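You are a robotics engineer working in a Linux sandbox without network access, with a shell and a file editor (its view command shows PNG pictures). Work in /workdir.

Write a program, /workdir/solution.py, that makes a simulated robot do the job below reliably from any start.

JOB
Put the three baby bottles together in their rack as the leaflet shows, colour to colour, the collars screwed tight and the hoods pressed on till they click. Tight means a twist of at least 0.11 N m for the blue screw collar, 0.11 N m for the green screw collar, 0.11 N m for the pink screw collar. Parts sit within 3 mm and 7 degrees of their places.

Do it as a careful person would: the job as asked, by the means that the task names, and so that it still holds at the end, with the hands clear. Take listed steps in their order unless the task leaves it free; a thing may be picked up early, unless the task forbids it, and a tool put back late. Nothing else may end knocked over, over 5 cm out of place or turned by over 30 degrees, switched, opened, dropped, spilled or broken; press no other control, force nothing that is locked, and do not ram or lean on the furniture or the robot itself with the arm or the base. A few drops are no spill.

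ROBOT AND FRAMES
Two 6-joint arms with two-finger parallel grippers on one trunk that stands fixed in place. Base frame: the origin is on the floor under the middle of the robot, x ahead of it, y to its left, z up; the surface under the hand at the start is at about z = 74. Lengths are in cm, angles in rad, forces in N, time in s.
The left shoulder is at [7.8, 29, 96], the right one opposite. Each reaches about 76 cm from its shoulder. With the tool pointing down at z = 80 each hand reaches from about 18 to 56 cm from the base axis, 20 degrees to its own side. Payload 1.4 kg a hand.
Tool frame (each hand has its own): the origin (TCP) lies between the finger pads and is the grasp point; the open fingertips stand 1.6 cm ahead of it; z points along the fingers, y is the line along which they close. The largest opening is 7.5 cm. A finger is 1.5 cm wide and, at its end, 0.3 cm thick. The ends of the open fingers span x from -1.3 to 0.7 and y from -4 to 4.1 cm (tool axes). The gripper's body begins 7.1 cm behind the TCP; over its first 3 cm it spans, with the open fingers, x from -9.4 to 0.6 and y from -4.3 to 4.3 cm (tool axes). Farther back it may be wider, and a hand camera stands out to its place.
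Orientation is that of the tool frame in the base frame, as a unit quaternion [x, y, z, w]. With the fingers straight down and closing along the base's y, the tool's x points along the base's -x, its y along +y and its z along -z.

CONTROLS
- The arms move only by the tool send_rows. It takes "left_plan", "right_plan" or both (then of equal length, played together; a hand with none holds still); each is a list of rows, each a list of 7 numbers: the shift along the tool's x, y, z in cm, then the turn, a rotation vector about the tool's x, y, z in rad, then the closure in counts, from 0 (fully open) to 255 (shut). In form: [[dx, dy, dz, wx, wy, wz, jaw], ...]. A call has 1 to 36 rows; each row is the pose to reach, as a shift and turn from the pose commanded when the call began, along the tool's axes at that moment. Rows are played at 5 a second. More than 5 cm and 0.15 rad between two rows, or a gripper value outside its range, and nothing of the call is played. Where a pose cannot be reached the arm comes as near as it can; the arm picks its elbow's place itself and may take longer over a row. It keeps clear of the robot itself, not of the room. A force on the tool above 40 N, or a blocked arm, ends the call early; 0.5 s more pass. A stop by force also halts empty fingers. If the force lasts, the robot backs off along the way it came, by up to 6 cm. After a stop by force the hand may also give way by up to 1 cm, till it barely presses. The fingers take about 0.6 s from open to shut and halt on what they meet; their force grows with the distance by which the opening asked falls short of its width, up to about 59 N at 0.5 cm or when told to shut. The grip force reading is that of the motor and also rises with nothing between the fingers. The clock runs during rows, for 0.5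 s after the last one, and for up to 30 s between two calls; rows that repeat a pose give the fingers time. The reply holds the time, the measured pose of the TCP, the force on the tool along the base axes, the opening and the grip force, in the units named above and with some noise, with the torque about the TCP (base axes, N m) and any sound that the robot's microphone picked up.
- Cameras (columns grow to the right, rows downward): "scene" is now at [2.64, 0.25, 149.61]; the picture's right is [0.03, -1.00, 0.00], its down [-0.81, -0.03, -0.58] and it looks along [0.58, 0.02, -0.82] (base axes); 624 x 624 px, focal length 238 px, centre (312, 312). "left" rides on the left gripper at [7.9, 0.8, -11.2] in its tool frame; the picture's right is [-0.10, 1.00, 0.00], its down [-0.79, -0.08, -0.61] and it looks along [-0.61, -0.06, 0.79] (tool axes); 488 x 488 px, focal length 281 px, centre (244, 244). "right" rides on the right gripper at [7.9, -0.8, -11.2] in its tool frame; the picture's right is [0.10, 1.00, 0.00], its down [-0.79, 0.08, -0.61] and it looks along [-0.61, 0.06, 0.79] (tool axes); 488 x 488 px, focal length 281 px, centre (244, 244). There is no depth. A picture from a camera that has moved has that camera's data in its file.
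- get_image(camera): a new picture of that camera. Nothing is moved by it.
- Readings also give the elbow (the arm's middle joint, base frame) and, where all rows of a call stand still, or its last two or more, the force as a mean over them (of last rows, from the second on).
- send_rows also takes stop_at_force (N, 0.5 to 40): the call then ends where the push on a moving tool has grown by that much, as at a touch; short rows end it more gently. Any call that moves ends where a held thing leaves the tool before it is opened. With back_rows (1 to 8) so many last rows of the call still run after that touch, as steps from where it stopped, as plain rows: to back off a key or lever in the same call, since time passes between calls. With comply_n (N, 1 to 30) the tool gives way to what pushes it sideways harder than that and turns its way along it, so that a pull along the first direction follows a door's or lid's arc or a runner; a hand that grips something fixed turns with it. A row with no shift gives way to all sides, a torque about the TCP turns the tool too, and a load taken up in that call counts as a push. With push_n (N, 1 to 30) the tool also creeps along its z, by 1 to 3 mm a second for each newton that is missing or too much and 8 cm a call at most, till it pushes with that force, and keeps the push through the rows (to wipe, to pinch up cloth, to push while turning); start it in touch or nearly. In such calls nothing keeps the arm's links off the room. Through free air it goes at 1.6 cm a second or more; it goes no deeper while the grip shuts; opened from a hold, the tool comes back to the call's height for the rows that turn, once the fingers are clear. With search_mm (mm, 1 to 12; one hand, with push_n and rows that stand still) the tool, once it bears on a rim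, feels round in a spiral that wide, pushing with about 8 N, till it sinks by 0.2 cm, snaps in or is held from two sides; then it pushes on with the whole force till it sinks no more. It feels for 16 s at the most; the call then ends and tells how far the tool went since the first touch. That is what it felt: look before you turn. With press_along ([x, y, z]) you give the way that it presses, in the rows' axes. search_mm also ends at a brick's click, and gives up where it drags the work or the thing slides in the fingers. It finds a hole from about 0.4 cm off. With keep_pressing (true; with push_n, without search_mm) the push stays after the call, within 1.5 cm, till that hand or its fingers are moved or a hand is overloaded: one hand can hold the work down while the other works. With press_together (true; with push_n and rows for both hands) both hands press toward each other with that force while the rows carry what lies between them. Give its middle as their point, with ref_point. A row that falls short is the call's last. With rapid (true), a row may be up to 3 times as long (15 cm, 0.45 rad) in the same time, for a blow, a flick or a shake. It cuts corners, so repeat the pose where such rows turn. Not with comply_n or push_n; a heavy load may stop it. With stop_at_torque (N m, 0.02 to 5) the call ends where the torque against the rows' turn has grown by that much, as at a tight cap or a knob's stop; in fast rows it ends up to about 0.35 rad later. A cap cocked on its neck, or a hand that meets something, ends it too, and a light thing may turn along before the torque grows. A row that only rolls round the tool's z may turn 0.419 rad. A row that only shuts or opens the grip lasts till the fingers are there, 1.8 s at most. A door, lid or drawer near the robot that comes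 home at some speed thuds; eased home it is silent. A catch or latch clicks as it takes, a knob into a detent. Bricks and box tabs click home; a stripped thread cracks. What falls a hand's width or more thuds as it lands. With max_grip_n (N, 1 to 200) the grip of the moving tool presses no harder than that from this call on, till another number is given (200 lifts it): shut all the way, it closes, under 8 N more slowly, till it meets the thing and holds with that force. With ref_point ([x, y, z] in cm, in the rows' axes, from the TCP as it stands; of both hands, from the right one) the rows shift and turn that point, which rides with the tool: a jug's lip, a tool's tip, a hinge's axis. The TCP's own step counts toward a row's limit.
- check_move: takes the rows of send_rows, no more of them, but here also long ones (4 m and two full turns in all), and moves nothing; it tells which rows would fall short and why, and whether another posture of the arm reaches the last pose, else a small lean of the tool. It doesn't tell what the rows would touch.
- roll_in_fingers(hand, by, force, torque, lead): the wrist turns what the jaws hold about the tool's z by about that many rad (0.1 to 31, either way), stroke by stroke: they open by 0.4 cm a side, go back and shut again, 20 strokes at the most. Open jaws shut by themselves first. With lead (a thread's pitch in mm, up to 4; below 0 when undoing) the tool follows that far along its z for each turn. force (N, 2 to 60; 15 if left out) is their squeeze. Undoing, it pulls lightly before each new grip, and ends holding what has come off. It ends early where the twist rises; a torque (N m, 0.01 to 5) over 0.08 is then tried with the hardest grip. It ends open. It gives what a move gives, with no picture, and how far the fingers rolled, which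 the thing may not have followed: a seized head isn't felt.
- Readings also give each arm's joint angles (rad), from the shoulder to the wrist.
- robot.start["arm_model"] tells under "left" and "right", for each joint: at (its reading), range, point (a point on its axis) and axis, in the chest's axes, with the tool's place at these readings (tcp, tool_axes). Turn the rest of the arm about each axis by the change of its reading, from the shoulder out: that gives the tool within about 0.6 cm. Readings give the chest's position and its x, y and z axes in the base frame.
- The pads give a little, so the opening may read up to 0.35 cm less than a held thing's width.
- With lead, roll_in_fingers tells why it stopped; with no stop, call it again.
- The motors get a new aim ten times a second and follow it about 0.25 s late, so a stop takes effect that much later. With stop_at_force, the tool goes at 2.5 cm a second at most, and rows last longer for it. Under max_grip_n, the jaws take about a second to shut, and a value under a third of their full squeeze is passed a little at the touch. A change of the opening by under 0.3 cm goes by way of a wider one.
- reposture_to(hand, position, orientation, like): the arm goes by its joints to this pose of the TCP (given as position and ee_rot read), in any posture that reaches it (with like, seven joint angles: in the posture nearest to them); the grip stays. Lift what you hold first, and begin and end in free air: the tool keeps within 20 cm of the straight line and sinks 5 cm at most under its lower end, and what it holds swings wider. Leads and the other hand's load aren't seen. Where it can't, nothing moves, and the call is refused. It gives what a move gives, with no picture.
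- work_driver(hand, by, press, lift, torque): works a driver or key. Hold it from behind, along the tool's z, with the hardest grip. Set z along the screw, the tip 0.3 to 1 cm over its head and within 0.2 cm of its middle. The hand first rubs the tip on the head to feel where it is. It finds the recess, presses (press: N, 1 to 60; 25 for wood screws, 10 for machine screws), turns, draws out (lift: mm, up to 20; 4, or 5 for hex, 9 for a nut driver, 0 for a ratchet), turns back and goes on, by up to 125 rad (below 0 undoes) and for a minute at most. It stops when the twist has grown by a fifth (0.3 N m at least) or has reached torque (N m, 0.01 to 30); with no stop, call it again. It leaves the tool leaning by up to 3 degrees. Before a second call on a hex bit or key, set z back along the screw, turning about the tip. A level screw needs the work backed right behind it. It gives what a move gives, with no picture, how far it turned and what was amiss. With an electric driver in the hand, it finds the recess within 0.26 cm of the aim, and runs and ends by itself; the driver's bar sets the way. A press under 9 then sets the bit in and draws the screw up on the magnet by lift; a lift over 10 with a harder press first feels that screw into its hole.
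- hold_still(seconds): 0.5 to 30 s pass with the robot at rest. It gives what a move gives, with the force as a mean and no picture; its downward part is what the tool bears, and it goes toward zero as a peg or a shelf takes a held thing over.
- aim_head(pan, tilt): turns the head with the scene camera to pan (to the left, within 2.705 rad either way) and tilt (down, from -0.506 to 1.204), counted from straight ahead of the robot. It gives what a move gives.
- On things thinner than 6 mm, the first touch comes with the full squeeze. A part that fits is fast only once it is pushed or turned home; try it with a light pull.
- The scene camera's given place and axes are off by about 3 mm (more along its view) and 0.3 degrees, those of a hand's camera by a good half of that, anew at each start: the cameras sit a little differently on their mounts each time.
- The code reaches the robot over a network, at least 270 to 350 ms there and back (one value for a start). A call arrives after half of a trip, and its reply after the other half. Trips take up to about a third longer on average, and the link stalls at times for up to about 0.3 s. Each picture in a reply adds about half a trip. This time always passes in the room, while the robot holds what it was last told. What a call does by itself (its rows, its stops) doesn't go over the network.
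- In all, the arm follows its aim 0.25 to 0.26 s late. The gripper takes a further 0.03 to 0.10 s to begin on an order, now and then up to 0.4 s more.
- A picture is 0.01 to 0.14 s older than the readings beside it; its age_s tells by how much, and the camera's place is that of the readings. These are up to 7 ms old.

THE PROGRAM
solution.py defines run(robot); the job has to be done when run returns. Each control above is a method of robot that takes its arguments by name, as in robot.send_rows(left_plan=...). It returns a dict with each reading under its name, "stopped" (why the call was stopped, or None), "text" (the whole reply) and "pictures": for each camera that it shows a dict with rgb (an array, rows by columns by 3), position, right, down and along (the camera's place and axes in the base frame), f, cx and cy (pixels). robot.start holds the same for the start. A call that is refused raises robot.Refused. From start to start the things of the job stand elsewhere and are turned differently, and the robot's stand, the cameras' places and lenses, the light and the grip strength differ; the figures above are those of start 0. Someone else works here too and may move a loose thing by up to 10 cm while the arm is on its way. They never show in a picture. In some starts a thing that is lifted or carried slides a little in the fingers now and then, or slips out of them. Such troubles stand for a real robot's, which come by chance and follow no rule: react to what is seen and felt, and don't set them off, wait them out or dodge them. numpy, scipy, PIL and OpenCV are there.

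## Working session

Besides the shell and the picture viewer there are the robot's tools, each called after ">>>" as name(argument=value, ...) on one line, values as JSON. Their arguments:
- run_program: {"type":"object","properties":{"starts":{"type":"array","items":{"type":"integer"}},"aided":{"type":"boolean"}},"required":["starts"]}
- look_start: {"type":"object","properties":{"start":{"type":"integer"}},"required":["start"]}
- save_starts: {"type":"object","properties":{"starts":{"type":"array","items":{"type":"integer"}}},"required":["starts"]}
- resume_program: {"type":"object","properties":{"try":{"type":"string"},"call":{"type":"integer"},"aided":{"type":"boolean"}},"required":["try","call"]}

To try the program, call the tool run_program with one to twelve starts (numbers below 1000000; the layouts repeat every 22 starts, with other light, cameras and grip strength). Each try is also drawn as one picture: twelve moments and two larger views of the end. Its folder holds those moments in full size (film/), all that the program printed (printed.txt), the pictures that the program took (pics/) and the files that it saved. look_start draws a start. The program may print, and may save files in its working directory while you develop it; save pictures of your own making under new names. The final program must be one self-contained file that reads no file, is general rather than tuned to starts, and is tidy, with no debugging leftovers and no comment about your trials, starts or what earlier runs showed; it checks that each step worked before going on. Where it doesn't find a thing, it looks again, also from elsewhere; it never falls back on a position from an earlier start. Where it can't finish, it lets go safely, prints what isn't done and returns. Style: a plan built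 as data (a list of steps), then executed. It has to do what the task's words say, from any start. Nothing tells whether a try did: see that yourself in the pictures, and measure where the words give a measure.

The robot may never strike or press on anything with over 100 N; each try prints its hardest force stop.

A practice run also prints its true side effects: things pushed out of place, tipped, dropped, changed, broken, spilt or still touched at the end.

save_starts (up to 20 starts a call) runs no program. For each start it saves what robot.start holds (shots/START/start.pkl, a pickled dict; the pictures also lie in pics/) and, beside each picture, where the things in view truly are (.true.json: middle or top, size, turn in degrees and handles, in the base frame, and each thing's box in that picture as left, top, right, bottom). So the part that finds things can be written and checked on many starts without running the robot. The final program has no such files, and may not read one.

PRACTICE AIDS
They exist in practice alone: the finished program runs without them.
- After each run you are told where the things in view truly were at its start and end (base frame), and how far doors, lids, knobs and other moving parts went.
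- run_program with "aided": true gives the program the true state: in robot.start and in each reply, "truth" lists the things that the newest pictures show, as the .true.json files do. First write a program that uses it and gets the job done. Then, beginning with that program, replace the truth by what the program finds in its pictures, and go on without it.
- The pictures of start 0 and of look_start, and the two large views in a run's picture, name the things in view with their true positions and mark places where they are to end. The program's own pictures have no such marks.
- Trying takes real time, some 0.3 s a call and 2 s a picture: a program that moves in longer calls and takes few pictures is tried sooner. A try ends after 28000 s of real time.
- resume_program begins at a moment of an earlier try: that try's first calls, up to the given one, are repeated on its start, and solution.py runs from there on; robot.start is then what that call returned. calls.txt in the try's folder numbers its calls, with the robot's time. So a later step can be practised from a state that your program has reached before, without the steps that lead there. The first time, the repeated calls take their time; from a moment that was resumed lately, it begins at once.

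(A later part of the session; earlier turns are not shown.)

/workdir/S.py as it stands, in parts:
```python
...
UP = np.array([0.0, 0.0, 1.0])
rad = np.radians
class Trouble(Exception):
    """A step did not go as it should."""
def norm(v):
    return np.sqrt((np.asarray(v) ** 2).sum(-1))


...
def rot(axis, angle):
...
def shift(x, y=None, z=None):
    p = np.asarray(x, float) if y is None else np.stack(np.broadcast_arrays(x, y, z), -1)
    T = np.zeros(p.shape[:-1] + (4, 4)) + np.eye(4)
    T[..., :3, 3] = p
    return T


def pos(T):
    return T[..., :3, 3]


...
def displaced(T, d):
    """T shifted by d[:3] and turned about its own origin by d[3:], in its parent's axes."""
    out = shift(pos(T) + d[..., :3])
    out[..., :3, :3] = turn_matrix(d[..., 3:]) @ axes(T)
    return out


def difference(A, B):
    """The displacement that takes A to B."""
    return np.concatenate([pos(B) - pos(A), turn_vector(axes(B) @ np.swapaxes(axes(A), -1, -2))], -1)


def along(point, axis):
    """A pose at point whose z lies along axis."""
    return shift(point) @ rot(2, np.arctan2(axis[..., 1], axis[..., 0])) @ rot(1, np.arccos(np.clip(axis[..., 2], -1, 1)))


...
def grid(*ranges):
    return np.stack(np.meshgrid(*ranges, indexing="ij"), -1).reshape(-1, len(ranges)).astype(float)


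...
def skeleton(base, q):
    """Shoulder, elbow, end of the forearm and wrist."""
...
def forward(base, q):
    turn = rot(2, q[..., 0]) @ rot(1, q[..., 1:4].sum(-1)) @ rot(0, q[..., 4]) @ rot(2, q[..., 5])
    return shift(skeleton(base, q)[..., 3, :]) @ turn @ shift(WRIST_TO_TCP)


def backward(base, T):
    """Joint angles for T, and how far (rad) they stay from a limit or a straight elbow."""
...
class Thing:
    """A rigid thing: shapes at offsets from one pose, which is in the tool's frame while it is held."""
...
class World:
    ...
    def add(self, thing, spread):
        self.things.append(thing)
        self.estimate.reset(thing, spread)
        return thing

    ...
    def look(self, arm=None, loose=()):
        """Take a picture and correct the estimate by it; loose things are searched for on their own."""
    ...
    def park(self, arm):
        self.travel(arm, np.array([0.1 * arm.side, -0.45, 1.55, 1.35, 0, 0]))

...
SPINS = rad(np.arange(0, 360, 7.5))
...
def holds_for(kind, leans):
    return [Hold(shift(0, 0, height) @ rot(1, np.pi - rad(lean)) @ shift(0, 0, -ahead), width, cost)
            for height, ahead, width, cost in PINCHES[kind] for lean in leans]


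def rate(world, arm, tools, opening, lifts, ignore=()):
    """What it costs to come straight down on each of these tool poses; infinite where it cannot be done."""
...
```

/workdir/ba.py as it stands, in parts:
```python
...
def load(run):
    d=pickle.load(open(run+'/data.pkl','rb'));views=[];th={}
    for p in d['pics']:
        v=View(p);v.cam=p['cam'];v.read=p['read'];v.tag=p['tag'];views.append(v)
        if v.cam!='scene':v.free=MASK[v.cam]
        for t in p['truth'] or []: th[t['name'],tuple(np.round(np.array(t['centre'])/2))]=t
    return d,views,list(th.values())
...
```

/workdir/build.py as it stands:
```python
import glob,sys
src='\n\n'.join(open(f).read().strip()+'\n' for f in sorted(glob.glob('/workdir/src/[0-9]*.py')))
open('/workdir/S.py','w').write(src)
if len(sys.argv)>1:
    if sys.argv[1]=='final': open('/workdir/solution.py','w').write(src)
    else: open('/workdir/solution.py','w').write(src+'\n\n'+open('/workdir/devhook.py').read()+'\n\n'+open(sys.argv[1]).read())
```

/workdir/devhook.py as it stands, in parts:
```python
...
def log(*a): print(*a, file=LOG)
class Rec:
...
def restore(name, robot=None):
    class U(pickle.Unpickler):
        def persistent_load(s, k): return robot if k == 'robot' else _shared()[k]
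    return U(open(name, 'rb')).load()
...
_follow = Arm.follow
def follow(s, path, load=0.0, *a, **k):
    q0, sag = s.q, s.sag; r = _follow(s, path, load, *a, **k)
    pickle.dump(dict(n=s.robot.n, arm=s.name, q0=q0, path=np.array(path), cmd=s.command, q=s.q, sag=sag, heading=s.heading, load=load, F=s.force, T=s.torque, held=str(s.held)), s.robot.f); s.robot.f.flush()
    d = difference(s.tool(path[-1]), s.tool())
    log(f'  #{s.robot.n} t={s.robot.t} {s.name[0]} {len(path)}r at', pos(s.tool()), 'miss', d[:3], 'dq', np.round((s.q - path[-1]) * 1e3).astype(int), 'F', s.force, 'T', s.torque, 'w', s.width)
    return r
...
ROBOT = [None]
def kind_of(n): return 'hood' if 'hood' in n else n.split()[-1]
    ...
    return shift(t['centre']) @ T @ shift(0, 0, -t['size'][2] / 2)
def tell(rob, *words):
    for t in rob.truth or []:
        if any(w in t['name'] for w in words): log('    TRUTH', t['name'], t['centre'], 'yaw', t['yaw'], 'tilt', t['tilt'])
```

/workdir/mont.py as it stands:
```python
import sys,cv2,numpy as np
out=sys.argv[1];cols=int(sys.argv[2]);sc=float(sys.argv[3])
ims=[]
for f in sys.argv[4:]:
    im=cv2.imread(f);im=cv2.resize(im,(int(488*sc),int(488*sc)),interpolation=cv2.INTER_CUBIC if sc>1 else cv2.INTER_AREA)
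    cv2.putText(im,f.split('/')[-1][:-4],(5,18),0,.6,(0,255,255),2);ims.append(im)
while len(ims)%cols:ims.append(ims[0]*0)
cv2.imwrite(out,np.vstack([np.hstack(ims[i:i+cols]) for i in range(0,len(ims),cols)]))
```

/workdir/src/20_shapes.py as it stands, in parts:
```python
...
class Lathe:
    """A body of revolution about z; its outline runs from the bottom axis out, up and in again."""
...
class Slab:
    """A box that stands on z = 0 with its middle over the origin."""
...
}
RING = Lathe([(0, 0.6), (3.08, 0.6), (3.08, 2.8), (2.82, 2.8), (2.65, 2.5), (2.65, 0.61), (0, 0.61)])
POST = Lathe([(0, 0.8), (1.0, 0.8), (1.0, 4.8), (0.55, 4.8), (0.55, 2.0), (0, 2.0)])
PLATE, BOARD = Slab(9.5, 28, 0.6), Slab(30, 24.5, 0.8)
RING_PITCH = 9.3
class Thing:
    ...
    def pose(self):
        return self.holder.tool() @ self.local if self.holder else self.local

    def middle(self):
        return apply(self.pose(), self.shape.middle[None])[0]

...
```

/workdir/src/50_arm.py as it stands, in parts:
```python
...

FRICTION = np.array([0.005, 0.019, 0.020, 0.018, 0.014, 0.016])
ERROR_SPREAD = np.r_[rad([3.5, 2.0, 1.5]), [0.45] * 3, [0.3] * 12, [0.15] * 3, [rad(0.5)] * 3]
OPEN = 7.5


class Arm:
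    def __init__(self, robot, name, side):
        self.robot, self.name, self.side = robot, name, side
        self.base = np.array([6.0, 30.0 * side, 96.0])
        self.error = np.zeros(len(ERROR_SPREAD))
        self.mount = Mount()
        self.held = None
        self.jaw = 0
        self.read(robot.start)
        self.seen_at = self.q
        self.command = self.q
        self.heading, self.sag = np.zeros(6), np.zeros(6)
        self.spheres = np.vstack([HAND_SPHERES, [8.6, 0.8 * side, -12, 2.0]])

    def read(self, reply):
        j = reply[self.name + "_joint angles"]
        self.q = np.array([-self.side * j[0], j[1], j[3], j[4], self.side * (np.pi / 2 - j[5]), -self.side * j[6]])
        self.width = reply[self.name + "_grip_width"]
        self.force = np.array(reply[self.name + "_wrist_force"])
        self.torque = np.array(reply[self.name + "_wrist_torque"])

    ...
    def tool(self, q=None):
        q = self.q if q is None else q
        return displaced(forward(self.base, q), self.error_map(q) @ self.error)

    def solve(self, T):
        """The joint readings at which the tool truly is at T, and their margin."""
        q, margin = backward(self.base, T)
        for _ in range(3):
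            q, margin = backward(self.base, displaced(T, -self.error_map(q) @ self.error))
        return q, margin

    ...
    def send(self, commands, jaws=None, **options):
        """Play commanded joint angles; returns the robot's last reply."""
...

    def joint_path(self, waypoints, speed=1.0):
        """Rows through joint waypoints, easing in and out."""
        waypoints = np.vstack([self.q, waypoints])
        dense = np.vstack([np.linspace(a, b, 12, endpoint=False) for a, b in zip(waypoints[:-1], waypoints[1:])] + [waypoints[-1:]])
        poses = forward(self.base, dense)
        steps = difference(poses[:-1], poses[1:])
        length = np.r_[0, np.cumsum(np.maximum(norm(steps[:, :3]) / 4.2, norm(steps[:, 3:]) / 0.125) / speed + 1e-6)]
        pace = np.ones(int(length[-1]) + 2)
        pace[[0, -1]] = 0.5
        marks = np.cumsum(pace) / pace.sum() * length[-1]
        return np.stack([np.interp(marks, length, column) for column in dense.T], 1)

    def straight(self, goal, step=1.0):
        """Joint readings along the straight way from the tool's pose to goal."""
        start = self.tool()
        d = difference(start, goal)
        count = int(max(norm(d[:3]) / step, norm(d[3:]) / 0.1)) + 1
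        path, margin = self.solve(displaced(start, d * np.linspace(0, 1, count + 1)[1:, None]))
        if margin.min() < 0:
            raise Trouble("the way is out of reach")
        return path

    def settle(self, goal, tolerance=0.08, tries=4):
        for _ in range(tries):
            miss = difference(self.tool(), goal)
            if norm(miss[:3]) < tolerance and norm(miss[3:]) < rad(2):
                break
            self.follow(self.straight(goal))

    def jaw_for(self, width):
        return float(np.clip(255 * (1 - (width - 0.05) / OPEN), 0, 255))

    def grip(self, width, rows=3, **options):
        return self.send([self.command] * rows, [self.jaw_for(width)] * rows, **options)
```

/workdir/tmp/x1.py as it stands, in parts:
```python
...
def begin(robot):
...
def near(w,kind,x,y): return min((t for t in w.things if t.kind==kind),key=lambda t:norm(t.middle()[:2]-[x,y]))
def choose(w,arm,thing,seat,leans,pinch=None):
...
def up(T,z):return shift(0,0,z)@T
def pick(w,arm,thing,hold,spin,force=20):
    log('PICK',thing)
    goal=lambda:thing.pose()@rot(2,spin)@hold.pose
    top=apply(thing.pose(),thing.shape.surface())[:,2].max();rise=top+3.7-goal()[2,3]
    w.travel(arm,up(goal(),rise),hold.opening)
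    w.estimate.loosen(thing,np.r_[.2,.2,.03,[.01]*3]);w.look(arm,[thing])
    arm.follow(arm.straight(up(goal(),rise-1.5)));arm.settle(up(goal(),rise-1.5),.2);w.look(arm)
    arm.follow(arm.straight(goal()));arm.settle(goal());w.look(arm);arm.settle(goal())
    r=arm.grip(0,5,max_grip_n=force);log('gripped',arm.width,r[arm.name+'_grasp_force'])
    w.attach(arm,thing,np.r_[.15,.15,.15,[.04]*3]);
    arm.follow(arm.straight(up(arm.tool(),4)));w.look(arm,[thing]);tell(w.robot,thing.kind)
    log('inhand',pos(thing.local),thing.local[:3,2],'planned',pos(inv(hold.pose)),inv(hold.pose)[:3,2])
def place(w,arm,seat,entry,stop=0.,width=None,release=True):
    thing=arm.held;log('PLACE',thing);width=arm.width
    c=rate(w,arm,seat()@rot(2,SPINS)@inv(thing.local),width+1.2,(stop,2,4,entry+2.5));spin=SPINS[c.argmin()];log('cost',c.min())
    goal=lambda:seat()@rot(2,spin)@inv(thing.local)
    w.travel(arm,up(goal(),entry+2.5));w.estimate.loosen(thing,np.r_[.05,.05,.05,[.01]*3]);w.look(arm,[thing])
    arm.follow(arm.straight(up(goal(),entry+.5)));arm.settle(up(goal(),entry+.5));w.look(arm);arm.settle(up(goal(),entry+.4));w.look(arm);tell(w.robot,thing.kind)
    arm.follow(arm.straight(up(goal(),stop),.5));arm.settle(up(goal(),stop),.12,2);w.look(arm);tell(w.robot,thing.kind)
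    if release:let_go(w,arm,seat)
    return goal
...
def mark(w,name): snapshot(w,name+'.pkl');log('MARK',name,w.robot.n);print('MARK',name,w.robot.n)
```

```bash
cd /workdir && python3 - <<'E'
import re
s=open('src/50_arm.py').read()
s=s.replace("FRICTION = np.array([0.005, 0.019, 0.020, 0.018, 0.014, 0.016])\n","")
s=s.replace("OPEN = 7.5\n","OPEN = 7.5\nSUBSETS = grid(*[(0, 1)] * 6)\n")
s=s.replace("""        self.heading, self.sag = np.zeros(6), np.zeros(6)
""","""        self.heading, self.extra_lead = np.zeros(6), np.zeros((2, 6))
""")
s=s.replace("""        j = reply[self.name + "_joint angles"]
        self.q = np.array([-self.side * j[0], j[1], j[3], j[4], self.side * (np.pi / 2 - j[5]), -self.side * j[6]])
""","""        pose = shift(reply[self.name + "_position"])
        pose[:3, :3] = Rotation.from_quat(reply[self.name + "_ee_rot"]).as_matrix()
        self.q = backward(self.base, pose)[0]
""")
a=s.index("    def follow(");b=s.index("    def joint_path(")
s=s[:a]+'''    def lead(self, q, heading):
        """How far ahead of each joint its command has to be for it to slide that way (0: to stay put)."""
        reach = norm(skeleton(0, q)[:, :2])
        friction = np.array([5.6, max(14, 0.68 * reach[2]), 17, 12.5 + 0.8 * abs(reach[3] - reach[2]), 11 + 6 * abs(q[4]), 13.3])
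        sag = np.array([0, -2.5, -4, 0.5, 0, 0])
        back, ahead = self.extra_lead
        return (sag + heading * friction) / 1000 + (back * (1 - heading) + ahead * (1 + heading)) / 2

    def follow(self, path, load=0.0, jaws=None, rest=1, **options):
        """Move so that the readings follow path, and learn what lead the joints turned out to need."""
        before, last, commands = self.q, self.q, []
        if abs(path[-1] - before).max() > 0.25:
            self.extra_lead *= 0.6
        driven = np.zeros(6, bool)
        for q in path:
            moving = abs(q - last) > 0.0004
            self.heading, last, driven = np.where(moving, np.sign(q - last), self.heading), np.where(moving, q, last), driven | moving
            commands.append(q + self.lead(q, self.heading * np.where(driven, 1, 0.4)))
        commands = list(np.array(commands) + load)
        reply = self.send(commands + commands[-1:] * rest, None if jaws is None else list(jaws) + list(jaws[-1:]) * rest, **options)
        if not reply["stopped"] and not np.any(load):
            gain = 0.8 if abs(path[-1] - before).max() < 0.25 else 0.3
            self.extra_lead[(self.heading > 0).astype(int), np.arange(6)] += gain * driven * np.clip(path[-1] - self.q, -0.015, 0.015)
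            self.extra_lead = np.clip(self.extra_lead, -0.025, 0.025)
        return reply

'''+s[b:]
a=s.index("    def straight(");b=s.index("    def jaw_for(")
s=s[:a]+'''    def straight(self, goal, step=1.0):
        """Joint readings along the straight way from the tool's pose to goal, slowing down at the end."""
        start = self.tool()
        d = difference(start, goal)
        pace = np.r_[np.ones(int(max(norm(d[:3]) / step, norm(d[3:]) / 0.1)) + 1), 0.55, 0.2]
        path, margin = self.solve(displaced(start, d * (np.cumsum(pace) / pace.sum())[:, None]))
        if margin.min() < 0:
            raise Trouble("the way is out of reach")
        return path

    def settle(self, goal, tolerance=0.08, height=0.15, tries=4, point=(0, 0, 0)):
        """Creep up on goal with as few joints, and as few reversals, as will bring a point of the tool there."""
        weights = 1 / np.array([tolerance, tolerance, height, rad(2), rad(2), rad(5)])
        for _ in range(tries):
            here = self.tool() @ shift(point)
            miss = weights * difference(here, goal @ shift(point))
            if norm(miss) < 1:
                break
            J = weights[:, None] * difference(here, self.tool(self.q + 1e-4 * np.eye(6)) @ shift(point)).T / 1e-4
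            parts = J * SUBSETS[:, None]
            moves = np.linalg.solve(np.swapaxes(parts, 1, 2) @ parts + 300 * np.eye(6), (miss @ parts)[..., None])[..., 0]
            scatter = np.array([1, 1.6, 1.6, 1.6, 1.5, 1.5]) / 1000 * SUBSETS * np.where(moves * self.heading > 0, 1, 1.7)
            cost = norm(miss - moves @ J.T) ** 2 + scatter ** 2 @ (J ** 2).sum(0)
            cost[backward(self.base, forward(self.base, self.q + moves))[1] < 0.02] = np.inf
            if not SUBSETS[cost.argmin()].any():
                break
            self.follow(self.q + moves[cost.argmin()] * np.array([[0.5], [0.85], [1]]), rest=0)
        return difference(self.tool() @ shift(point), goal @ shift(point))

'''+s[b:]
open('src/50_arm.py','w').write(s)
s=open('src/20_shapes.py').read()
s=s.replace("RING = Lathe([(0, 0.6), (3.08, 0.6), (3.08, 2.8), (2.82, 2.8), (2.65, 2.5), (2.65, 0.61), (0, 0.61)])","RING = Lathe([(0, 0.8), (3.08, 0.8), (3.08, 2.8), (2.82, 2.8), (2.65, 2.5), (2.65, 0.81), (0, 0.81)])").replace("Slab(9.5, 28, 0.6)","Slab(9.5, 28, 0.8)")
open('src/20_shapes.py','w').write(s)
s=open('devhook.py').read()
s=s.replace("s.sag;","s.extra_lead.copy();").replace("q0, sag = s.q, s.sag","q0, sag = s.q, s.extra_lead.copy()")
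s=s.replace("""def tell(rob, *words):
    for t in rob.truth or []:
        if any(w in t['name'] for w in words): log('    TRUTH', t['name'], t['centre'], 'yaw', t['yaw'], 'tilt', t['tilt'])""","""def tell(rob, thing):
    c = [t for t in rob.truth or [] if kind_of(t['name']) == thing.kind and norm(thing.middle() - t['centre']) < 4]
    for t in c: log('    TRUTH', t['name'], t['centre'], 'yaw', t['yaw'], 'tilt', t['tilt'], 'est-true', thing.middle() - t['centre'])""")
open('devhook.py','w').write(s)
s=open('tmp/x1.py').read()
s=s.replace("tell(w.robot,thing.kind)","tell(w.robot,thing)").replace("arm.settle(up(goal(),rise-1.5),.2)","pass").replace("arm.settle(up(goal(),stop),.12,2)","arm.settle(up(goal(),stop),.15,.15,2)").replace("arm.settle(goal());w.look(arm);arm.settle(goal())","w.look(arm);arm.settle(goal(),.15,.12)").replace("arm.settle(up(goal(),entry+.5));w.look(arm);arm.settle(up(goal(),entry+.4));","w.look(arm);arm.settle(up(goal(),entry+.4),point=pos(thing.local));")
open('tmp/x1.py','w').write(s)
E
cat tmp/x1.py > tmp/e.py; cat >> tmp/e.py <<'E'
def run(robot):
    rob,w=begin(robot);L,R=w.arms
    b=near(w,'bottle',37.7,-3.5);seat=lambda:w.rack.pose()@shift(0,-RING_PITCH,.8)
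    pick(w,R,b,*choose(w,R,b,seat(),range(0,70,5)));place(w,R,seat,2.0)
    w.park(R);mark(w,'bottle')
    t=near(w,'tube',47.9,34);seat=lambda:along(pos(b.pose()),UP)@shift(0,0,2.02)
    for a in (L,):
        for t in [x for x in w.things if x.kind=='tube']:
            for h in holds_for('tube',range(-100,101,10)):
                c=rate(w,a,t.pose()@rot(2,SPINS)@h.pose,h.opening,(0,1.5,3,6));d=[rate(w,x,seat()@rot(2,SPINS)@h.pose,h.width+1,(1,3,8)).min() for x in w.arms]
                log(t.middle(),t.pose()[:3,2],np.degrees(np.arctan2(h.pose[0,2],-h.pose[2,2])).round(),c.min().round(2),np.array(d))
E
python3 build.py tmp/e.py
```

```text
(no output)
```

>>> run_program(starts=[0], aided=true)

```text
start 0: the program ran to its end; ended at 52 s after 29 calls; force stops 0; side effects: none; picture: runs/009_start0/film.png
truly, at the start (base frame, cm): blue baby bottle middle [49.1, 46.9, 78.9], turned -101.0 degrees; vent tube middle [47.9, 34.0, 76.1], turned 148.0 degrees; vent insert middle [42.9, 20.4, 75.7], turned 146.0 degrees; bottle teat middle [45.8, -20.5, 77.1], turned -33.0 degrees; green baby bottle middle [76.5, 29.6, 78.9], turned -33.0 degrees; vent tube middle [36.0, 36.6, 76.0], turned 159.0 degrees; vent insert middle [35.5, 19.9, 75.7], turned 39.0 degrees; bottle teat middle [36.2, -40.1, 77.1], turned 78.0 degrees; pink baby bottle middle [37.7, -3.5, 78.9], turned -147.0 degrees; vent tube middle [33.4, 42.5, 75.3], turned 111.0 degrees; vent insert middle [53.8, 26.1, 75.7], turned 56.0 degrees; bottle teat middle [62.0, -7.3, 76.3], turned 125.0 degrees; blue screw collar middle [45.6, -51.4, 75.3], turned 6.0 degrees; blue teat hood middle [45.3, -41.1, 77.2], turned -123.0 degrees; green screw collar middle [46.6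, -31.8, 76.1], turned 138.0 degrees; green teat hood middle [62.2, -35.2, 77.2], turned -79.0 degrees
truly, at the end (base frame, cm): blue baby bottle middle [49.1, 46.9, 78.9], turned -101.0 degrees; vent tube middle [47.9, 34.0, 76.1], turned 148.0 degrees; vent insert middle [42.9, 20.4, 75.7], turned 146.0 degrees; bottle teat middle [45.8, -20.5, 77.1], turned -33.0 degrees; green baby bottle middle [76.5, 29.6, 78.9], turned -33.0 degrees; vent tube middle [36.0, 36.6, 76.0], turned 159.0 degrees; vent insert middle [35.5, 19.9, 75.7], turned 39.0 degrees; bottle teat middle [36.2, -40.1, 77.1], turned 78.0 degrees; pink baby bottle middle [51.1, -11.5, 79.7], turned -149.0 degrees; vent tube middle [33.4, 42.5, 75.3], turned 111.0 degrees; vent insert middle [53.8, 26.1, 75.7], turned 56.0 degrees; bottle teat middle [62.0, -7.3, 76.3], turned 125.0 degrees; blue screw collar middle [45.6, -51.4, 75.3], turned 6.0 degrees; blue teat hood middle [45.3, -41.1, 77.2], turned -123.0 degrees; green screw collar middle [46.6, -31.8, 76.1], turned 138.0 degrees; green teat hood middle [62.2, -35.2, 77.2], turned -79.0 degrees
MARK bottle 29
```

```bash
cd /workdir && cat runs/009_start0/log.txt | cut -c1-170 | grep -v 'inf \[inf inf\]'
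```

```text
  #1 t=2.6 l 8r at [ 27.18  32.3  116.17] miss [-0.28  0.15  1.25] dq [ 10 -22 -25  -3   3   2] F [ 0.3 -1.8  4.4] T [-0.05  0.11  0.04] w 7.48
  #2 t=5.6 r 8r at [ 26.95 -32.37 115.37] miss [-0.51 -0.22  0.45] dq [ -5 -22  -2   3  10   0] F [ 0.4  2.1 -4. ] T [ 0.03 -0.08 -0.06] w 7.51
  #4 LOOK q=0.87 n=766  rack:[-0.24  0.03 -0.  ]/0d s0.95 board:[-1.67 -1.01 -0.  ]/1d s0.90 board:[-0.25  0.1  -0.  ]/0d s1.00
choose pink bottle 0.2894296399651035 lean 10.0 w 5.1 spin 37.5
PICK pink bottle
  #5 t=12.0 r 12r at [37.32 -3.18 87.29] miss [-0.41  0.31 -0.22] dq [  5   7  -2   4 -16   3] F [-7.4 -6.3 -0.2] T [-0.03  0.07  0.07] w 6.81
  #6 LOOK q=0.72 n=955 r dp [-0.09  0.42  0.36] dw [ 0.8 -2.2  0.7] rack:[0.12 0.02 0.  ]/0d s0.79
  #7 t=14.7 r 4r at [37.33 -3.42 85.78] miss [-0.32  0.03 -0.23] dq [ 5  1  8 -1 -1 -1] F [-3.  -0.3  2. ] T [-0.01  0.06 -0.04] w 6.81
  #8 LOOK q=0.64 n=876 r dp [-0.    0.14 -0.07] dw [-0.   0.1  0.4]
  #9 t=18.1 r 8r at [37.79 -3.36 80.78] miss [0.13 0.09 0.06] dq [ 0  2 -6  2  1  0] F [-1.7  0.7  2.8] T [0.01 0.09 0.12] w 6.81
  #10 LOOK q=0.61 n=686 r dp [-0.1   0.01 -0.05] dw [-0.3 -0.1  0.1]
gripped 5.05 16.2
  #12 t=24.4 r 7r at [37.5  -3.63 84.27] miss [-0.15 -0.2  -0.32] dq [-2  5  6  0 -2 -2] F [-0.9  0.2 -4.5] T [ 0.07 -0.03  0.01] w 5.05
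  #13 LOOK q=0.75 n=677 r dp [-0.01 -0.   -0.1 ] dw [ 0.1 -0.   0. ] pink bottle:[-0.24  0.07  0.01]/1d s0.42
    TRUTH pink baby bottle [37.5, -3.6, 82.5] yaw -147.0 tilt 1 est-true [0.17 0.1  0.02]
inhand [0.85 0.1  6.51] [-0.17 -0.02 -0.99] planned [ 1.11 -0.    6.6 ] [-0.17  0.   -0.98]
PLACE pink bottle
cost 0.06846092524158329
  #14 t=27.8 r 7r at [ 51.12 -11.93  86.54] miss [ 0.11 -0.31  0.68] dq [ -5 -10  -9  13   4   0] F [5.8 2.7 0.9] T [-0.08  0.1  -0.09] w 5.05
  #15 LOOK q=0.82 n=775 r dp [-0.07 -0.05 -0.19] dw [ 0.1 -0.5 -0.1] pink bottle:[-0.    0.    0.03]/1d s0.44
  #16 t=30.8 r 5r at [ 51.45 -11.61  83.66] miss [ 0.38 -0.09 -0.23] dq [ -5  11 -13  -6   0   0] F [-13.2  -6.7  -0.3] T [0.04 0.08 0.03] w 5.05
  #17 LOOK q=0.77 n=746 r dp [-0.01 -0.22  0.04] dw [ 0.1 -0.2 -0.2] pink bottle:[-0.01 -0.01 -0.01]/0d s0.55
  #18 t=33.0 r 3r at [ 51.24 -11.56  83.74] miss [ 0.18 -0.03  0.01] dq [-1  1 -3 -4  2  1] F [ 1.5 -1.1 -1.4] T [ 0.02 -0.08  0.04] w 5.05
  #19 t=34.4 r 3r at [ 51.08 -11.58  83.74] miss [ 0.01 -0.04 -0.01] dq [-1  0  1  0 -2 -5] F [-1.7 -0.3 -0.4] T [ 0.04 -0.1   0.08] w 5.05
  #20 LOOK q=0.75 n=752 r dp [ 0.02  0.03 -0.  ] dw [-0.  -0.1  0. ] pink bottle:[ 0. -0.  0.]/0d s0.48
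    TRUTH pink baby bottle [51.1, -11.6, 82.2] yaw -148.0 tilt 2 est-true [ 0.14  0.11 -0.14]
  #21 t=38.2 r 7r at [ 51.56 -11.08  81.76] miss [0.49 0.43 0.38] dq [  5  -4  -9 -14   1   2] F [-1.9 -0.9  2.5] T [-0.03  0.04 -0.11] w 5.04
  #22 t=39.6 r 3r at [ 51.44 -11.18  81.4 ] miss [0.38 0.32 0.01] dq [  0  -4   6 -24  -9   1] F [6.  2.5 3.3] T [ 0.13 -0.07 -0.09] w 5.04
  #23 t=41.1 r 3r at [ 51.43 -11.18  81.43] miss [ 0.36  0.32 -0.01] dq [  0  -1   1 -19  -8   3] F [3.2 1.4 0.6] T [ 0.16 -0.08 -0.11] w 5.04
  #24 LOOK q=0.83 n=774 r dp [ 0.12  0.08 -0.01] dw [ 0.2 -0.  -0.1] pink bottle:[-0. -0.  0.]/0d s0.37
    TRUTH pink baby bottle [51.4, -11.2, 79.9] yaw -148.0 tilt 7 est-true [ 0.32  0.19 -0.15]
  #26 LOOK q=0.77 n=757 r dp [-0.05 -0.09 -0.05] dw [-0.1  0.2  0. ]
    TRUTH pink baby bottle [51.1, -11.5, 79.7] yaw -149.0 tilt 0 est-true [ 0.15  0.08 -0.02]
  #27 t=47.3 r 8r at [ 49.9  -12.09  85.44] miss [-0.9  -0.41 -0.97] dq [-1 14 16 20  0  2] F [-8.4 -4.9 -3.3] T [ 0.12 -0.01  0.08] w 6.63
  #28 LOOK q=0.78 n=819 r dp [-0.03 -0.02 -0.04] dw [ 0.   0.1 -0. ]
seated pink bottle [ 51.21 -11.46  74.78] [0.01 0.01 1.  ] seat [ 51.17 -11.47  74.81]
  #29 t=51.7 r 12r at [ 27.6  -32.49 115.69] miss [-0.12 -0.64  0.56] dq [-16 -24   6 -21  15 -14] F [0.1 0.9 2.2] T [-0.09 -0.06  0.02] w 6.63
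MARK bottle 29
[47.82 33.99 76.11] [0.5  0.84 0.21] -70.0 inf [ inf 3.34]
[47.82 33.99 76.11] [0.5  0.84 0.21] -60.0 inf [ inf 3.03]
[47.82 33.99 76.11] [0.5  0.84 0.21] -50.0 inf [ inf 2.65]
[47.82 33.99 76.11] [0.5  0.84 0.21] -40.0 inf [ inf 2.75]
[47.82 33.99 76.11] [0.5  0.84 0.21] -30.0 inf [ inf 2.63]
[47.82 33.99 76.11] [0.5  0.84 0.21] -20.0 inf [inf 2.4]
[47.82 33.99 76.11] [0.5  0.84 0.21] -10.0 inf [ inf 3.52]
[47.82 33.99 76.11] [0.5  0.84 0.21] 20.0 inf [ inf 1.75]
[47.82 33.99 76.11] [0.5  0.84 0.21] 30.0 inf [ inf 2.06]
[47.82 33.99 76.11] [0.5  0.84 0.21] 40.0 inf [2.73 2.16]
[47.82 33.99 76.11] [0.5  0.84 0.21] 50.0 inf [2.48 2.21]
[47.82 33.99 76.11] [0.5  0.84 0.21] 60.0 inf [2.47 2.33]
[47.82 33.99 76.11] [0.5  0.84 0.21] 70.0 inf [2.56 2.32]
[47.82 33.99 76.11] [0.5  0.84 0.21] 80.0 10.04 [2.58 2.41]
[47.82 33.99 76.11] [0.5  0.84 0.21] 90.0 2.54 [2.71 2.98]
[47.82 33.99 76.11] [0.5  0.84 0.21] 100.0 0.87 [inf inf]
[35.91 36.57 76.  ] [0.33 0.93 0.19] -100.0 5.82 [inf inf]
[35.91 36.57 76.  ] [0.33 0.93 0.19] -90.0 4.28 [inf inf]
[35.91 36.57 76.  ] [0.33 0.93 0.19] -70.0 inf [ inf 3.34]
[35.91 36.57 76.  ] [0.33 0.93 0.19] -60.0 inf [ inf 3.03]
[35.91 36.57 76.  ] [0.33 0.93 0.19] -50.0 inf [ inf 2.65]
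[35.91 36.57 76.  ] [0.33 0.93 0.19] -40.0 inf [ inf 2.75]
[35.91 36.57 76.  ] [0.33 0.93 0.19] -30.0 inf [ inf 2.63]
[35.91 36.57 76.  ] [0.33 0.93 0.19] -20.0 inf [inf 2.4]
[35.91 36.57 76.  ] [0.33 0.93 0.19] -10.0 inf [ inf 3.52]
[35.91 36.57 76.  ] [0.33 0.93 0.19] 20.0 inf [ inf 1.75]
[35.91 36.57 76.  ] [0.33 0.93 0.19] 30.0 inf [ inf 2.06]
[35.91 36.57 76.  ] [0.33 0.93 0.19] 40.0 inf [2.73 2.16]
[35.91 36.57 76.  ] [0.33 0.93 0.19] 50.0 inf [2.48 2.21]
[35.91 36.57 76.  ] [0.33 0.93 0.19] 60.0 inf [2.47 2.33]
[35.91 36.57 76.  ] [0.33 0.93 0.19] 70.0 5.76 [2.56 2.32]
[35.91 36.57 76.  ] [0.33 0.93 0.19] 80.0 3.99 [2.58 2.41]
[35.91 36.57 76.  ] [0.33 0.93 0.19] 90.0 2.97 [2.71 2.98]
[35.91 36.57 76.  ] [0.33 0.93 0.19] 100.0 2.92 [inf inf]
[33.32 42.47 75.23] [0.91 0.35 0.2 ] -70.0 inf [ inf 3.34]
[33.32 42.47 75.23] [0.91 0.35 0.2 ] -60.0 inf [ inf 3.03]
[33.32 42.47 75.23] [0.91 0.35 0.2 ] -50.0 inf [ inf 2.65]
[33.32 42.47 75.23] [0.91 0.35 0.2 ] -40.0 inf [ inf 2.75]
[33.32 42.47 75.23] [0.91 0.35 0.2 ] -30.0 inf [ inf 2.63]
[33.32 42.47 75.23] [0.91 0.35 0.2 ] -20.0 inf [inf 2.4]
[33.32 42.47 75.23] [0.91 0.35 0.2 ] -10.0 inf [ inf 3.52]
[33.32 42.47 75.23] [0.91 0.35 0.2 ] 20.0 inf [ inf 1.75]
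[33.32 42.47 75.23] [0.91 0.35 0.2 ] 30.0 inf [ inf 2.06]
[33.32 42.47 75.23] [0.91 0.35 0.2 ] 40.0 inf [2.73 2.16]
[33.32 42.47 75.23] [0.91 0.35 0.2 ] 50.0 inf [2.48 2.21]
[33.32 42.47 75.23] [0.91 0.35 0.2 ] 60.0 inf [2.47 2.33]
[33.32 42.47 75.23] [0.91 0.35 0.2 ] 70.0 inf [2.56 2.32]
[33.32 42.47 75.23] [0.91 0.35 0.2 ] 80.0 inf [2.58 2.41]
[33.32 42.47 75.23] [0.91 0.35 0.2 ] 90.0 inf [2.71 2.98]
```

```bash
cd /workdir && python3 - <<'E'
s=open('src/50_arm.py').read()
s=s.replace("def follow(self, path, load=0.0, jaws=None, rest=1, **options):","def follow(self, path, load=0.0, jaws=None, rest=1, free=True, **options):")
s=s.replace('if not reply["stopped"] and not np.any(load):','if free and not reply["stopped"]:')
s=s.replace("tries=4, point=(0, 0, 0)):","tries=4, point=(0, 0, 0), free=True):").replace("[1]]), rest=0)","[1]]), rest=0, free=free)")
open('src/50_arm.py','w').write(s)
s=open('tmp/x1.py').read()
s=s.replace("arm.follow(arm.straight(up(goal(),stop),.5));arm.settle(up(goal(),stop),.15,.15,2)","arm.follow(arm.straight(up(goal(),stop),.4),free=False)")
s+='''
def resume(robot,run_,name,n):
    rob=ROBOT[0]=Rec(robot,n);w=restore(f'/workdir/runs/{run_}/{name}.pkl',rob);return rob,w
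'''
open('tmp/x1.py','w').write(s)
E
cat tmp/x1.py > tmp/e.py; cat >> tmp/e.py <<'E'
def run(robot):
    rob,w=resume(robot,'009_start0','bottle',29);L,R=w.arms
    w.add(Thing('collar',shift(39.2,-12.3,74),'pink'),np.r_[.1,.1,.02,[.003]*3])
    b=near(w,'bottle',51,-11)
    t=near(w,'tube',36,36.6);seat=lambda:along(pos(b.pose()),UP)@shift(0,0,2.02)
    pick(w,L,t,*choose(w,L,t,seat(),range(50,95,10)),force=15);place(w,L,seat,7.8,stop=1.1)
    mark(w,'tube')
    i=near(w,'insert',42.9,20.4);seat=lambda:along(pos(t.pose()),t.pose()[:3,2])@shift(0,0,8.92-.85)
    pick(w,L,i,*choose(w,L,i,seat(),range(0,70,5)),force=12);mark(w,'ins0');place(w,L,seat,.85,stop=.2)
    w.park(L);mark(w,'insert')
E
python3 build.py tmp/e.py
```

```text
(no output)
```

>>> resume_program(try="009_start0", call=29, aided=true)

```text
start 0: the program ran to its end; ended at 144 s after 54 calls; force stops 0; side effects: none; picture: runs/010_start0/film.png
truly, at the start (base frame, cm): blue baby bottle middle [49.1, 46.9, 78.9], turned -101.0 degrees; vent tube middle [47.9, 34.0, 76.1], turned 148.0 degrees; vent insert middle [42.9, 20.4, 75.7], turned 146.0 degrees; bottle teat middle [45.8, -20.5, 77.1], turned -33.0 degrees; green baby bottle middle [76.5, 29.6, 78.9], turned -33.0 degrees; vent tube middle [36.0, 36.6, 76.0], turned 159.0 degrees; vent insert middle [35.5, 19.9, 75.7], turned 39.0 degrees; bottle teat middle [36.2, -40.1, 77.1], turned 78.0 degrees; pink baby bottle middle [37.7, -3.5, 78.9], turned -147.0 degrees; vent tube middle [33.4, 42.5, 75.3], turned 111.0 degrees; vent insert middle [53.8, 26.1, 75.7], turned 56.0 degrees; bottle teat middle [62.0, -7.3, 76.3], turned 125.0 degrees; blue screw collar middle [45.6, -51.4, 75.3], turned 6.0 degrees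; blue teat hood middle [45.3, -41.1, 77.2], turned -123.0 degrees; green screw collar middle [46.6, -31.8, 76.1], turned 138.0 degrees; green teat hood middle [62.2, -35.2, 77.2], turned -79.0 degrees
truly, at the end (base frame, cm): blue baby bottle middle [49.1, 46.9, 78.9], turned -101.0 degrees; vent tube middle [47.9, 34.0, 76.1], turned 148.0 degrees; vent insert middle [42.9, 20.4, 75.7], turned 146.0 degrees; bottle teat middle [45.8, -20.5, 77.1], turned -33.0 degrees; green baby bottle middle [76.5, 29.6, 78.9], turned -33.0 degrees; vent tube middle [51.0, -11.3, 81.3], turned 19.0 degrees; vent insert middle [35.5, 19.9, 75.7], turned 39.0 degrees; bottle teat middle [36.2, -40.1, 77.1], turned 78.0 degrees; pink baby bottle middle [51.1, -11.3, 79.7], turned -152.0 degrees; vent tube middle [33.4, 42.5, 75.3], turned 111.0 degrees; vent insert middle [53.8, 26.1, 75.7], turned 56.0 degrees; bottle teat middle [62.0, -7.3, 76.3], turned 125.0 degrees; blue screw collar middle [45.6, -51.4, 75.3], turned 6.0 degrees; blue teat hood middle [45.3, -41.1, 77.2], turned -123.0 degrees; green screw collar middle [46.6, -31.8, 76.1], turned 138.0 degrees; green teat hood middle [62.2, -35.2, 77.2], turned -79.0 degrees
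MARK tube 54
MARK ins0 67
MARK insert 83
```

```bash
cd /workdir && R=$(ls -d runs/* | tail -1); echo $R; cat $R/log.txt | cut -c1-170; ls $R/snap/*.jpg | xargs -n1 basename | tr '\n' ' '
```

```text
runs/010_start0
choose tube 6.437543910911648 lean 80.0 w 4.05 spin 270.0
PICK tube
  #30 t=53.6 l 12r at [36.92 39.76 82.06] miss [-0.08  0.11 -0.09] dq [ 2  6 -5  4 -3  8] F [ 0.1 -1.3  2.6] T [-0.04  0.03 -0.06] w 5.81
  #31 LOOK q=0.82 n=556 l dp [-0.   -1.11 -0.08] dw [-1.7  3.4 -1. ] tube:[-0.11  0.05 -0.  ]/1d s0.71
  #32 t=56.5 l 4r at [36.74 39.55 80.44] miss [ 0.03 -0.22 -0.2 ] dq [-4  9 -3  1  4 -1] F [ 7.6  2.9 -3. ] T [ 0.06  0.13 -0.1 ] w 5.81
  #33 LOOK q=0.81 n=588 l dp [-0.02 -0.09 -0.3 ] dw [0.  0.6 0.2]
  #34 t=59.4 l 6r at [36.65 39.79 77.06] miss [-0.04  0.02 -0.08] dq [ 1  3 -1  1  0  4] F [ 1.1 -0.9  3. ] T [0.01 0.09 0.07] w 5.81
  #35 LOOK q=0.76 n=546 l dp [ 0.11 -0.02  0.2 ] dw [-0.2 -0.   0.1]
  #36 t=61.6 l 3r at [36.74 39.77 77.23] miss [0.04 0.03 0.09] dq [ 0 -4  2 -2  0  0] F [-0.2 -1.9  3.2] T [-0.03  0.04  0.01] w 5.81
gripped 3.81 13.3
  #38 t=67.1 l 7r at [36.79 39.69 81.25] miss [ 0.05 -0.05  0.07] dq [-1  1 -4  5  2 -1] F [ 0.4 -0.5 -4.7] T [ 0.07 -0.06  0.01] w 3.78
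  #39 LOOK q=0.95 n=471 l dp [-0.06  0.01 -0.22] dw [-0.   0.2  0.2] tube:[ 0.   -0.27  0.11]/2d s0.93
    TRUTH vent tube [36.0, 36.5, 79.8] yaw 156.0 tilt 79 est-true [-0.14  0.09 -0.14]
inhand [ 7.66 -0.24  2.04] [-0.99  0.03 -0.16] planned [ 7.68 -0.    1.85] [-0.98  0.   -0.17]
PLACE tube
cost 2.4295786875665657
  #40 t=73.4 l 22r at [ 50.01 -11.    94.44] miss [-0.64 -0.11 -0.55] dq [-7 -4 17  3  4 -6] F [ 0.5 -0.3  2.7] T [0.02 0.18 0.01] w 3.78
  #41 LOOK q=0.88 n=233 l dp [-0.12 -0.07 -0.09] dw [-0.   0.1 -0.1] tube:[-0.14 -0.01 -0.09]/0d s0.68
  #42 t=75.9 l 4r at [ 51.02 -11.03  94.5 ] miss [ 0.32 -0.08  1.67] dq [  2 -11  -1 -43   1   0] F [-5.8  5.7  3.7] T [ 0.02  0.15 -0.04] w 3.8
  #43 LOOK q=0.00 n=226 l dp [-0.  0. -0.] dw [ 0. -0. -0.] tube:[-0.   -0.01 -0.01]/0d s0.55
  #44 t=78.0 l 3r at [ 50.99 -11.06  94.39] miss [ 0.23 -0.17  1.64] dq [ -1 -10   0 -47  -4   4] F [-6.4  4.8  5.2] T [ 0.12 -0.05 -0.08] w 3.8
  #45 t=79.5 l 3r at [ 51.04 -11.07  94.33] miss [ 0.29 -0.17  1.58] dq [  1  -7  -2 -49   1   1] F [-5.8  4.2  5.1] T [ 0.06 -0.05 -0.08] w 3.8
  #46 t=81.0 l 3r at [ 51.06 -11.08  94.3 ] miss [ 0.28 -0.19  1.54] dq [ -1  -5  -1 -50  -5   0] F [-4.9  4.4  6.2] T [ 0.08 -0.08 -0.09] w 3.8
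  #47 t=82.4 l 3r at [ 50.57 -10.79  90.93] miss [-0.23  0.1  -1.83] dq [ 0 23  0 22  0 -8] F [-4.5  3.9  2.4] T [-0.05 -0.11 -0.05] w 3.76
  #48 LOOK q=0.38 n=299 l dp [ 0.73  0.02 -1.47] dw [-1.3 -1.6 -0.6] tube:[-0.    0.   -0.01]/0d s0.61
    TRUTH vent tube [52.8, -10.3, 85.4] yaw 8.0 tilt 3 est-true [-1.08 -1.    0.78]
  #49 t=86.6 l 12r at [ 51.05 -11.25  86.45] miss [ 0.37 -0.3   0.79] dq [  1   3 -13 -21   2  -4] F [0.8 0.7 5.4] T [ 0.03  0.14 -0.02] w 3.76
  #50 LOOK q=0.31 n=376 l dp [0.15 0.03 0.04] dw [-0.1 -0.1  0.6] tube:[-0.    0.   -0.01]/0d s0.60
    TRUTH vent tube [53.0, -10.7, 82.6] yaw 8.0 tilt 0 est-true [-1.24 -1.13  0.67]
  #51 t=89.0 !!  left hand out of reach, approached as far as the arm can: row 1 (row 1: the arm can't take that pose from this posture; short by 0.0 cm and 0.07 rad)
  #52 LOOK q=0.42 n=421 l dp [ 0.16  0.09 -0.14] dw [-0.2  0.1 -0.4] tube:[-0.18 -0.08  0.28]/3d s0.72
    TRUTH vent tube [52.3, -10.9, 82.3] yaw 31.0 tilt 8 est-true [-1.47 -0.75 -0.73]
  #53 t=92.8 l 8r at [ 51.29 -10.59  91.55] miss [-0.12  0.51  0.  ] dq [   5   12   50 -123    2   -2] F [ 2.  -1.6 -4. ] T [-0.02 -0.16  0.07] w 5.27
  #54 LOOK q=0.46 n=316 l dp [0.13 0.06 0.08] dw [ 0.2 -0.2 -0. ]
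seated tube [ 50.98 -11.56  77.1 ] [-0.04 -0.02  1.  ] seat [ 51.23 -11.46  76.79]
MARK tube 54
choose insert 2.8702851970772696 lean 40.0 w 2.2 spin 345.0
PICK insert
  #55 t=97.5 l 10r at [42.22 20.67 77.93] miss [-0.02  0.04 -2.27] dq [  26   84   59 -179   51  -17] F [ 4.9 -1.3 -5.2] T [-0.01 -0.11 -0.12] w 3.97
  #56 LOOK q=0.58 n=848 l dp [ 0.43  0.56 -0.47] dw [ 0.5  1.5 -0.1] insert:[-0.02 -0.37 -0.03]/0d s0.89
  #57 t=100.4 l 4r at [43.55 19.85 78.11] miss [ 1.32 -0.41 -0.56] dq [  19   60   13 -143   45  -15] F [ 4.4 -0.1 -0.4] T [ 0.05  0.07 -0.12] w 3.97
  #58 LOOK q=0.55 n=921 l dp [ 0.1   0.18 -0.02] dw [0.1 0.1 0.1]
  #59 t=103.2 l 4r at [44.36 19.35 78.01] miss [ 2.12 -0.9   0.69] dq [   3   36    8 -161   25  -13] F [-0.6  1.6  4.3] T [-0.03  0.03 -0.06] w 3.97
  #60 LOOK q=0.64 n=906 l dp [0.09 0.05 0.08] dw [0.  0.1 0.3]
  #61 t=105.6 l 3r at [44.54 19.51 77.88] miss [ 2.3  -0.74  0.48] dq [   4   51    7 -181   17  -12] F [2.2 0.1 1.3] T [-0.11 -0.09 -0.02] w 3.97
  #62 t=107.0 l 3r at [44.67 19.53 77.97] miss [ 2.45 -0.72  0.57] dq [   1   52    1 -177   10   -4] F [ 1.4 -0.5  1.6] T [-0.07 -0.06  0.02] w 3.97
  #63 t=108.5 l 3r at [44.61 19.63 77.7 ] miss [ 2.39 -0.63  0.29] dq [   1   61    0 -180    7    3] F [ 1.8 -1.5  0.6] T [-0.03 -0.14  0.12] w 3.97
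  #64 t=110.0 l 3r at [44.43 19.49 77.58] miss [ 2.21 -0.75  0.18] dq [   0   63    5 -184   15    1] F [ 2.5 -1.6 -1.2] T [-0.05 -0.11  0.07] w 3.97
gripped 0.0 45.3
  #66 t=116.3 l 7r at [45.45 19.57 80.75] miss [ 1.3   0.01 -0.62] dq [  12   68   28 -178   13    3] F [ 1.3 -0.8 -5.9] T [-0.01 -0.12  0.01] w 0.0
  #67 LOOK q=0.70 n=750 l dp [-0.18  0.23 -0.09] dw [0.2 0.6 0.1] insert:[-0.04 -0.4   0.  ]/2d s0.38
    TRUTH vent insert [42.9, 20.4, 75.7] yaw 146.0 tilt 0 est-true [ 1.1  -0.61  3.15]
inhand [ 2.79 -0.24  0.83] [-0.73 -0.06 -0.68] planned [ 1.12 -0.    2.39] [-0.64  0.   -0.77]
MARK ins0 67
PLACE insert
cost 0.7391417324254353
  #68 t=120.7 l 11r at [ 50.83 -12.62  90.26] miss [-0.86 -0.12 -0.82] dq [ -13  -55  158 -153   -3   -9] F [ 1.2 -0.5  2.1] T [ 0.08  0.09 -0.05] w 0.0
  #69 LOOK q=0.43 n=580 l dp [ 0.48  0.13 -0.47] dw [ 1.9 -0.8  0.2] insert:[-0.05  0.06  0.  ]/0d s0.47
  #70 t=123.2 l 3r at [ 50.97 -12.62  88.94] miss [-0.62 -0.1  -0.1 ] dq [  -4  -45  114 -118   19    3] F [-5.8  5.3  0.6] T [ 0.06 -0.05  0.  ] w 0.0
  #71 LOOK q=0.41 n=631 l dp [ 0.06  0.09 -0.03] dw [ 0.1 -0.1 -0.1] insert:[ 0.01  0.01 -0.02]/0d s0.57
  #72 t=125.4 l 3r at [ 51.5  -12.55  88.53] miss [ 0.01 -0.1  -0.46] dq [ -1 -11  62 -88   4  -2] F [ 3.4 -2.5  2.4] T [ 0.06  0.03 -0.12] w 0.0
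  #73 t=126.9 l 3r at [ 51.56 -12.44  87.87] miss [ 0.09 -0.04 -1.14] dq [   1   -1   74 -112    4    2] F [ 8.1 -6.7 -0.1] T [ 0.07 -0.03 -0.05] w 0.0
  #74 t=128.3 l 3r at [ 51.56 -12.46  87.76] miss [ 0.13 -0.07 -1.22] dq [   0   -1   84 -130    2    1] F [ 6.1 -5.2 -1.5] T [-0.13  0.    0.01] w 0.0
  #75 t=129.8 l 3r at [ 51.62 -12.49  87.69] miss [ 0.22 -0.11 -1.29] dq [   0    1   88 -143   -1    0] F [ 3.3 -2.  -2.6] T [-0.13 -0.03  0.04] w 0.0
  #76 LOOK q=0.41 n=636 l dp [ 0.06  0.   -0.08] dw [ 0.4  0.1 -0.1] insert:[-0. -0.  0.]/0d s0.53
  #77 t=132.4 l 4r at [ 51.58 -12.54  87.46] miss [ 0.   -0.   -0.43] dq [   1  -28  102 -132   11    5] F [-10.6   7.2   0.5] T [-0.07 -0.04  0.1 ] w 0.0
  #78 LOOK q=0.41 n=651 l dp [ 0.07  0.   -0.05] dw [0.3 0.  0.1] insert:[ 0. -0. -0.]/0d s0.41
  #80 LOOK q=0.44 n=680 l dp [ 0.02 -0.01 -0.01] dw [0.1 0.  0. ] insert:[0.02 0.01 0.67]/1d s0.75
  #81 t=138.5 l 8r at [ 51.34 -11.9   93.94] miss [-0.43  0.71  1.41] dq [   5  -94  154 -141   11    2] F [ 0.  -0.9 -4.4] T [-0.05 -0.05  0.08] w 1.63
  #82 LOOK q=0.54 n=441 l dp [-0.2   0.11 -0.22] dw [ 1.  -0.2 -0.3]
seated insert [ 50.74 -11.65  85.78] [-0.02 -0.03  1.  ] seat [ 50.69 -11.64  85.11]
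  #83 t=143.8 l 16r at [ 26.13  33.73 110.09] miss [-1.32  1.81 -3.32] dq [ 205 -134  230 -120  168  114] F [ 2.1 -1.7  3.7] T [-0.03 -0.13  0.04] w 1.63
MARK insert 83
0031.jpg 0033.jpg 0035.jpg 0039.jpg 0041.jpg 0043.jpg 0048.jpg 0050.jpg 0052.jpg 0054.jpg 0056.jpg 0058.jpg 0060.jpg 0067.jpg 0069.jpg 0071.jpg 0076.jpg 0078.jpg 0080.jpg 0082.jpg 
```

```bash
cd /workdir && R=runs/010_start0/snap; python3 mont.py tmp/a.png 3 1.1 $R/0035.jpg $R/0039.jpg $R/0041.jpg $R/0043.jpg $R/0050.jpg $R/0052.jpg; python3 - <<'E'
import pickle,numpy as np
np.set_printoptions(precision=2,suppress=True,linewidth=200)
f=open('/workdir/runs/010_start0/calls.pkl','rb')
try:
  while 1:
    d=pickle.load(f)
    if 39<d['n']<56:print(d['n'],d['q'],d['cmd'])
except EOFError:pass
E
```

```text
40 [-0.73  0.61  1.87 -0.81  0.06  0.02] [-0.73  0.63  1.87 -0.83  0.07  0.04]
42 [-0.72  0.66  1.86 -0.92  0.06  0.03] [-0.72  0.69  1.85 -0.89  0.04  0.04]
44 [-0.72  0.66  1.86 -0.92  0.05  0.02] [-0.72  0.7   1.85 -0.85  0.05  0.01]
45 [-0.72  0.66  1.86 -0.92  0.05  0.02] [-0.72  0.71  1.85 -0.84  0.05  0.  ]
46 [-0.72  0.66  1.86 -0.92  0.05  0.02] [-0.72  0.71  1.85 -0.83  0.05 -0.  ]
47 [-0.72  0.69  1.86 -0.84  0.05  0.01] [-0.72  0.71  1.85 -0.82  0.04 -0.  ]
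49 [-0.74  0.79  1.88 -1.02  0.03  0.02] [-0.74  0.83  1.9  -1.    0.02  0.04]
53 [-0.73  0.67  1.92 -0.99  0.04  0.02] [-0.74  0.63  1.85 -0.84  0.03  0.03]
55 [-0.22  0.32  2.51 -0.46  0.05 -0.01] [-0.24  0.21  2.46 -0.25 -0.01 -0.01]
```

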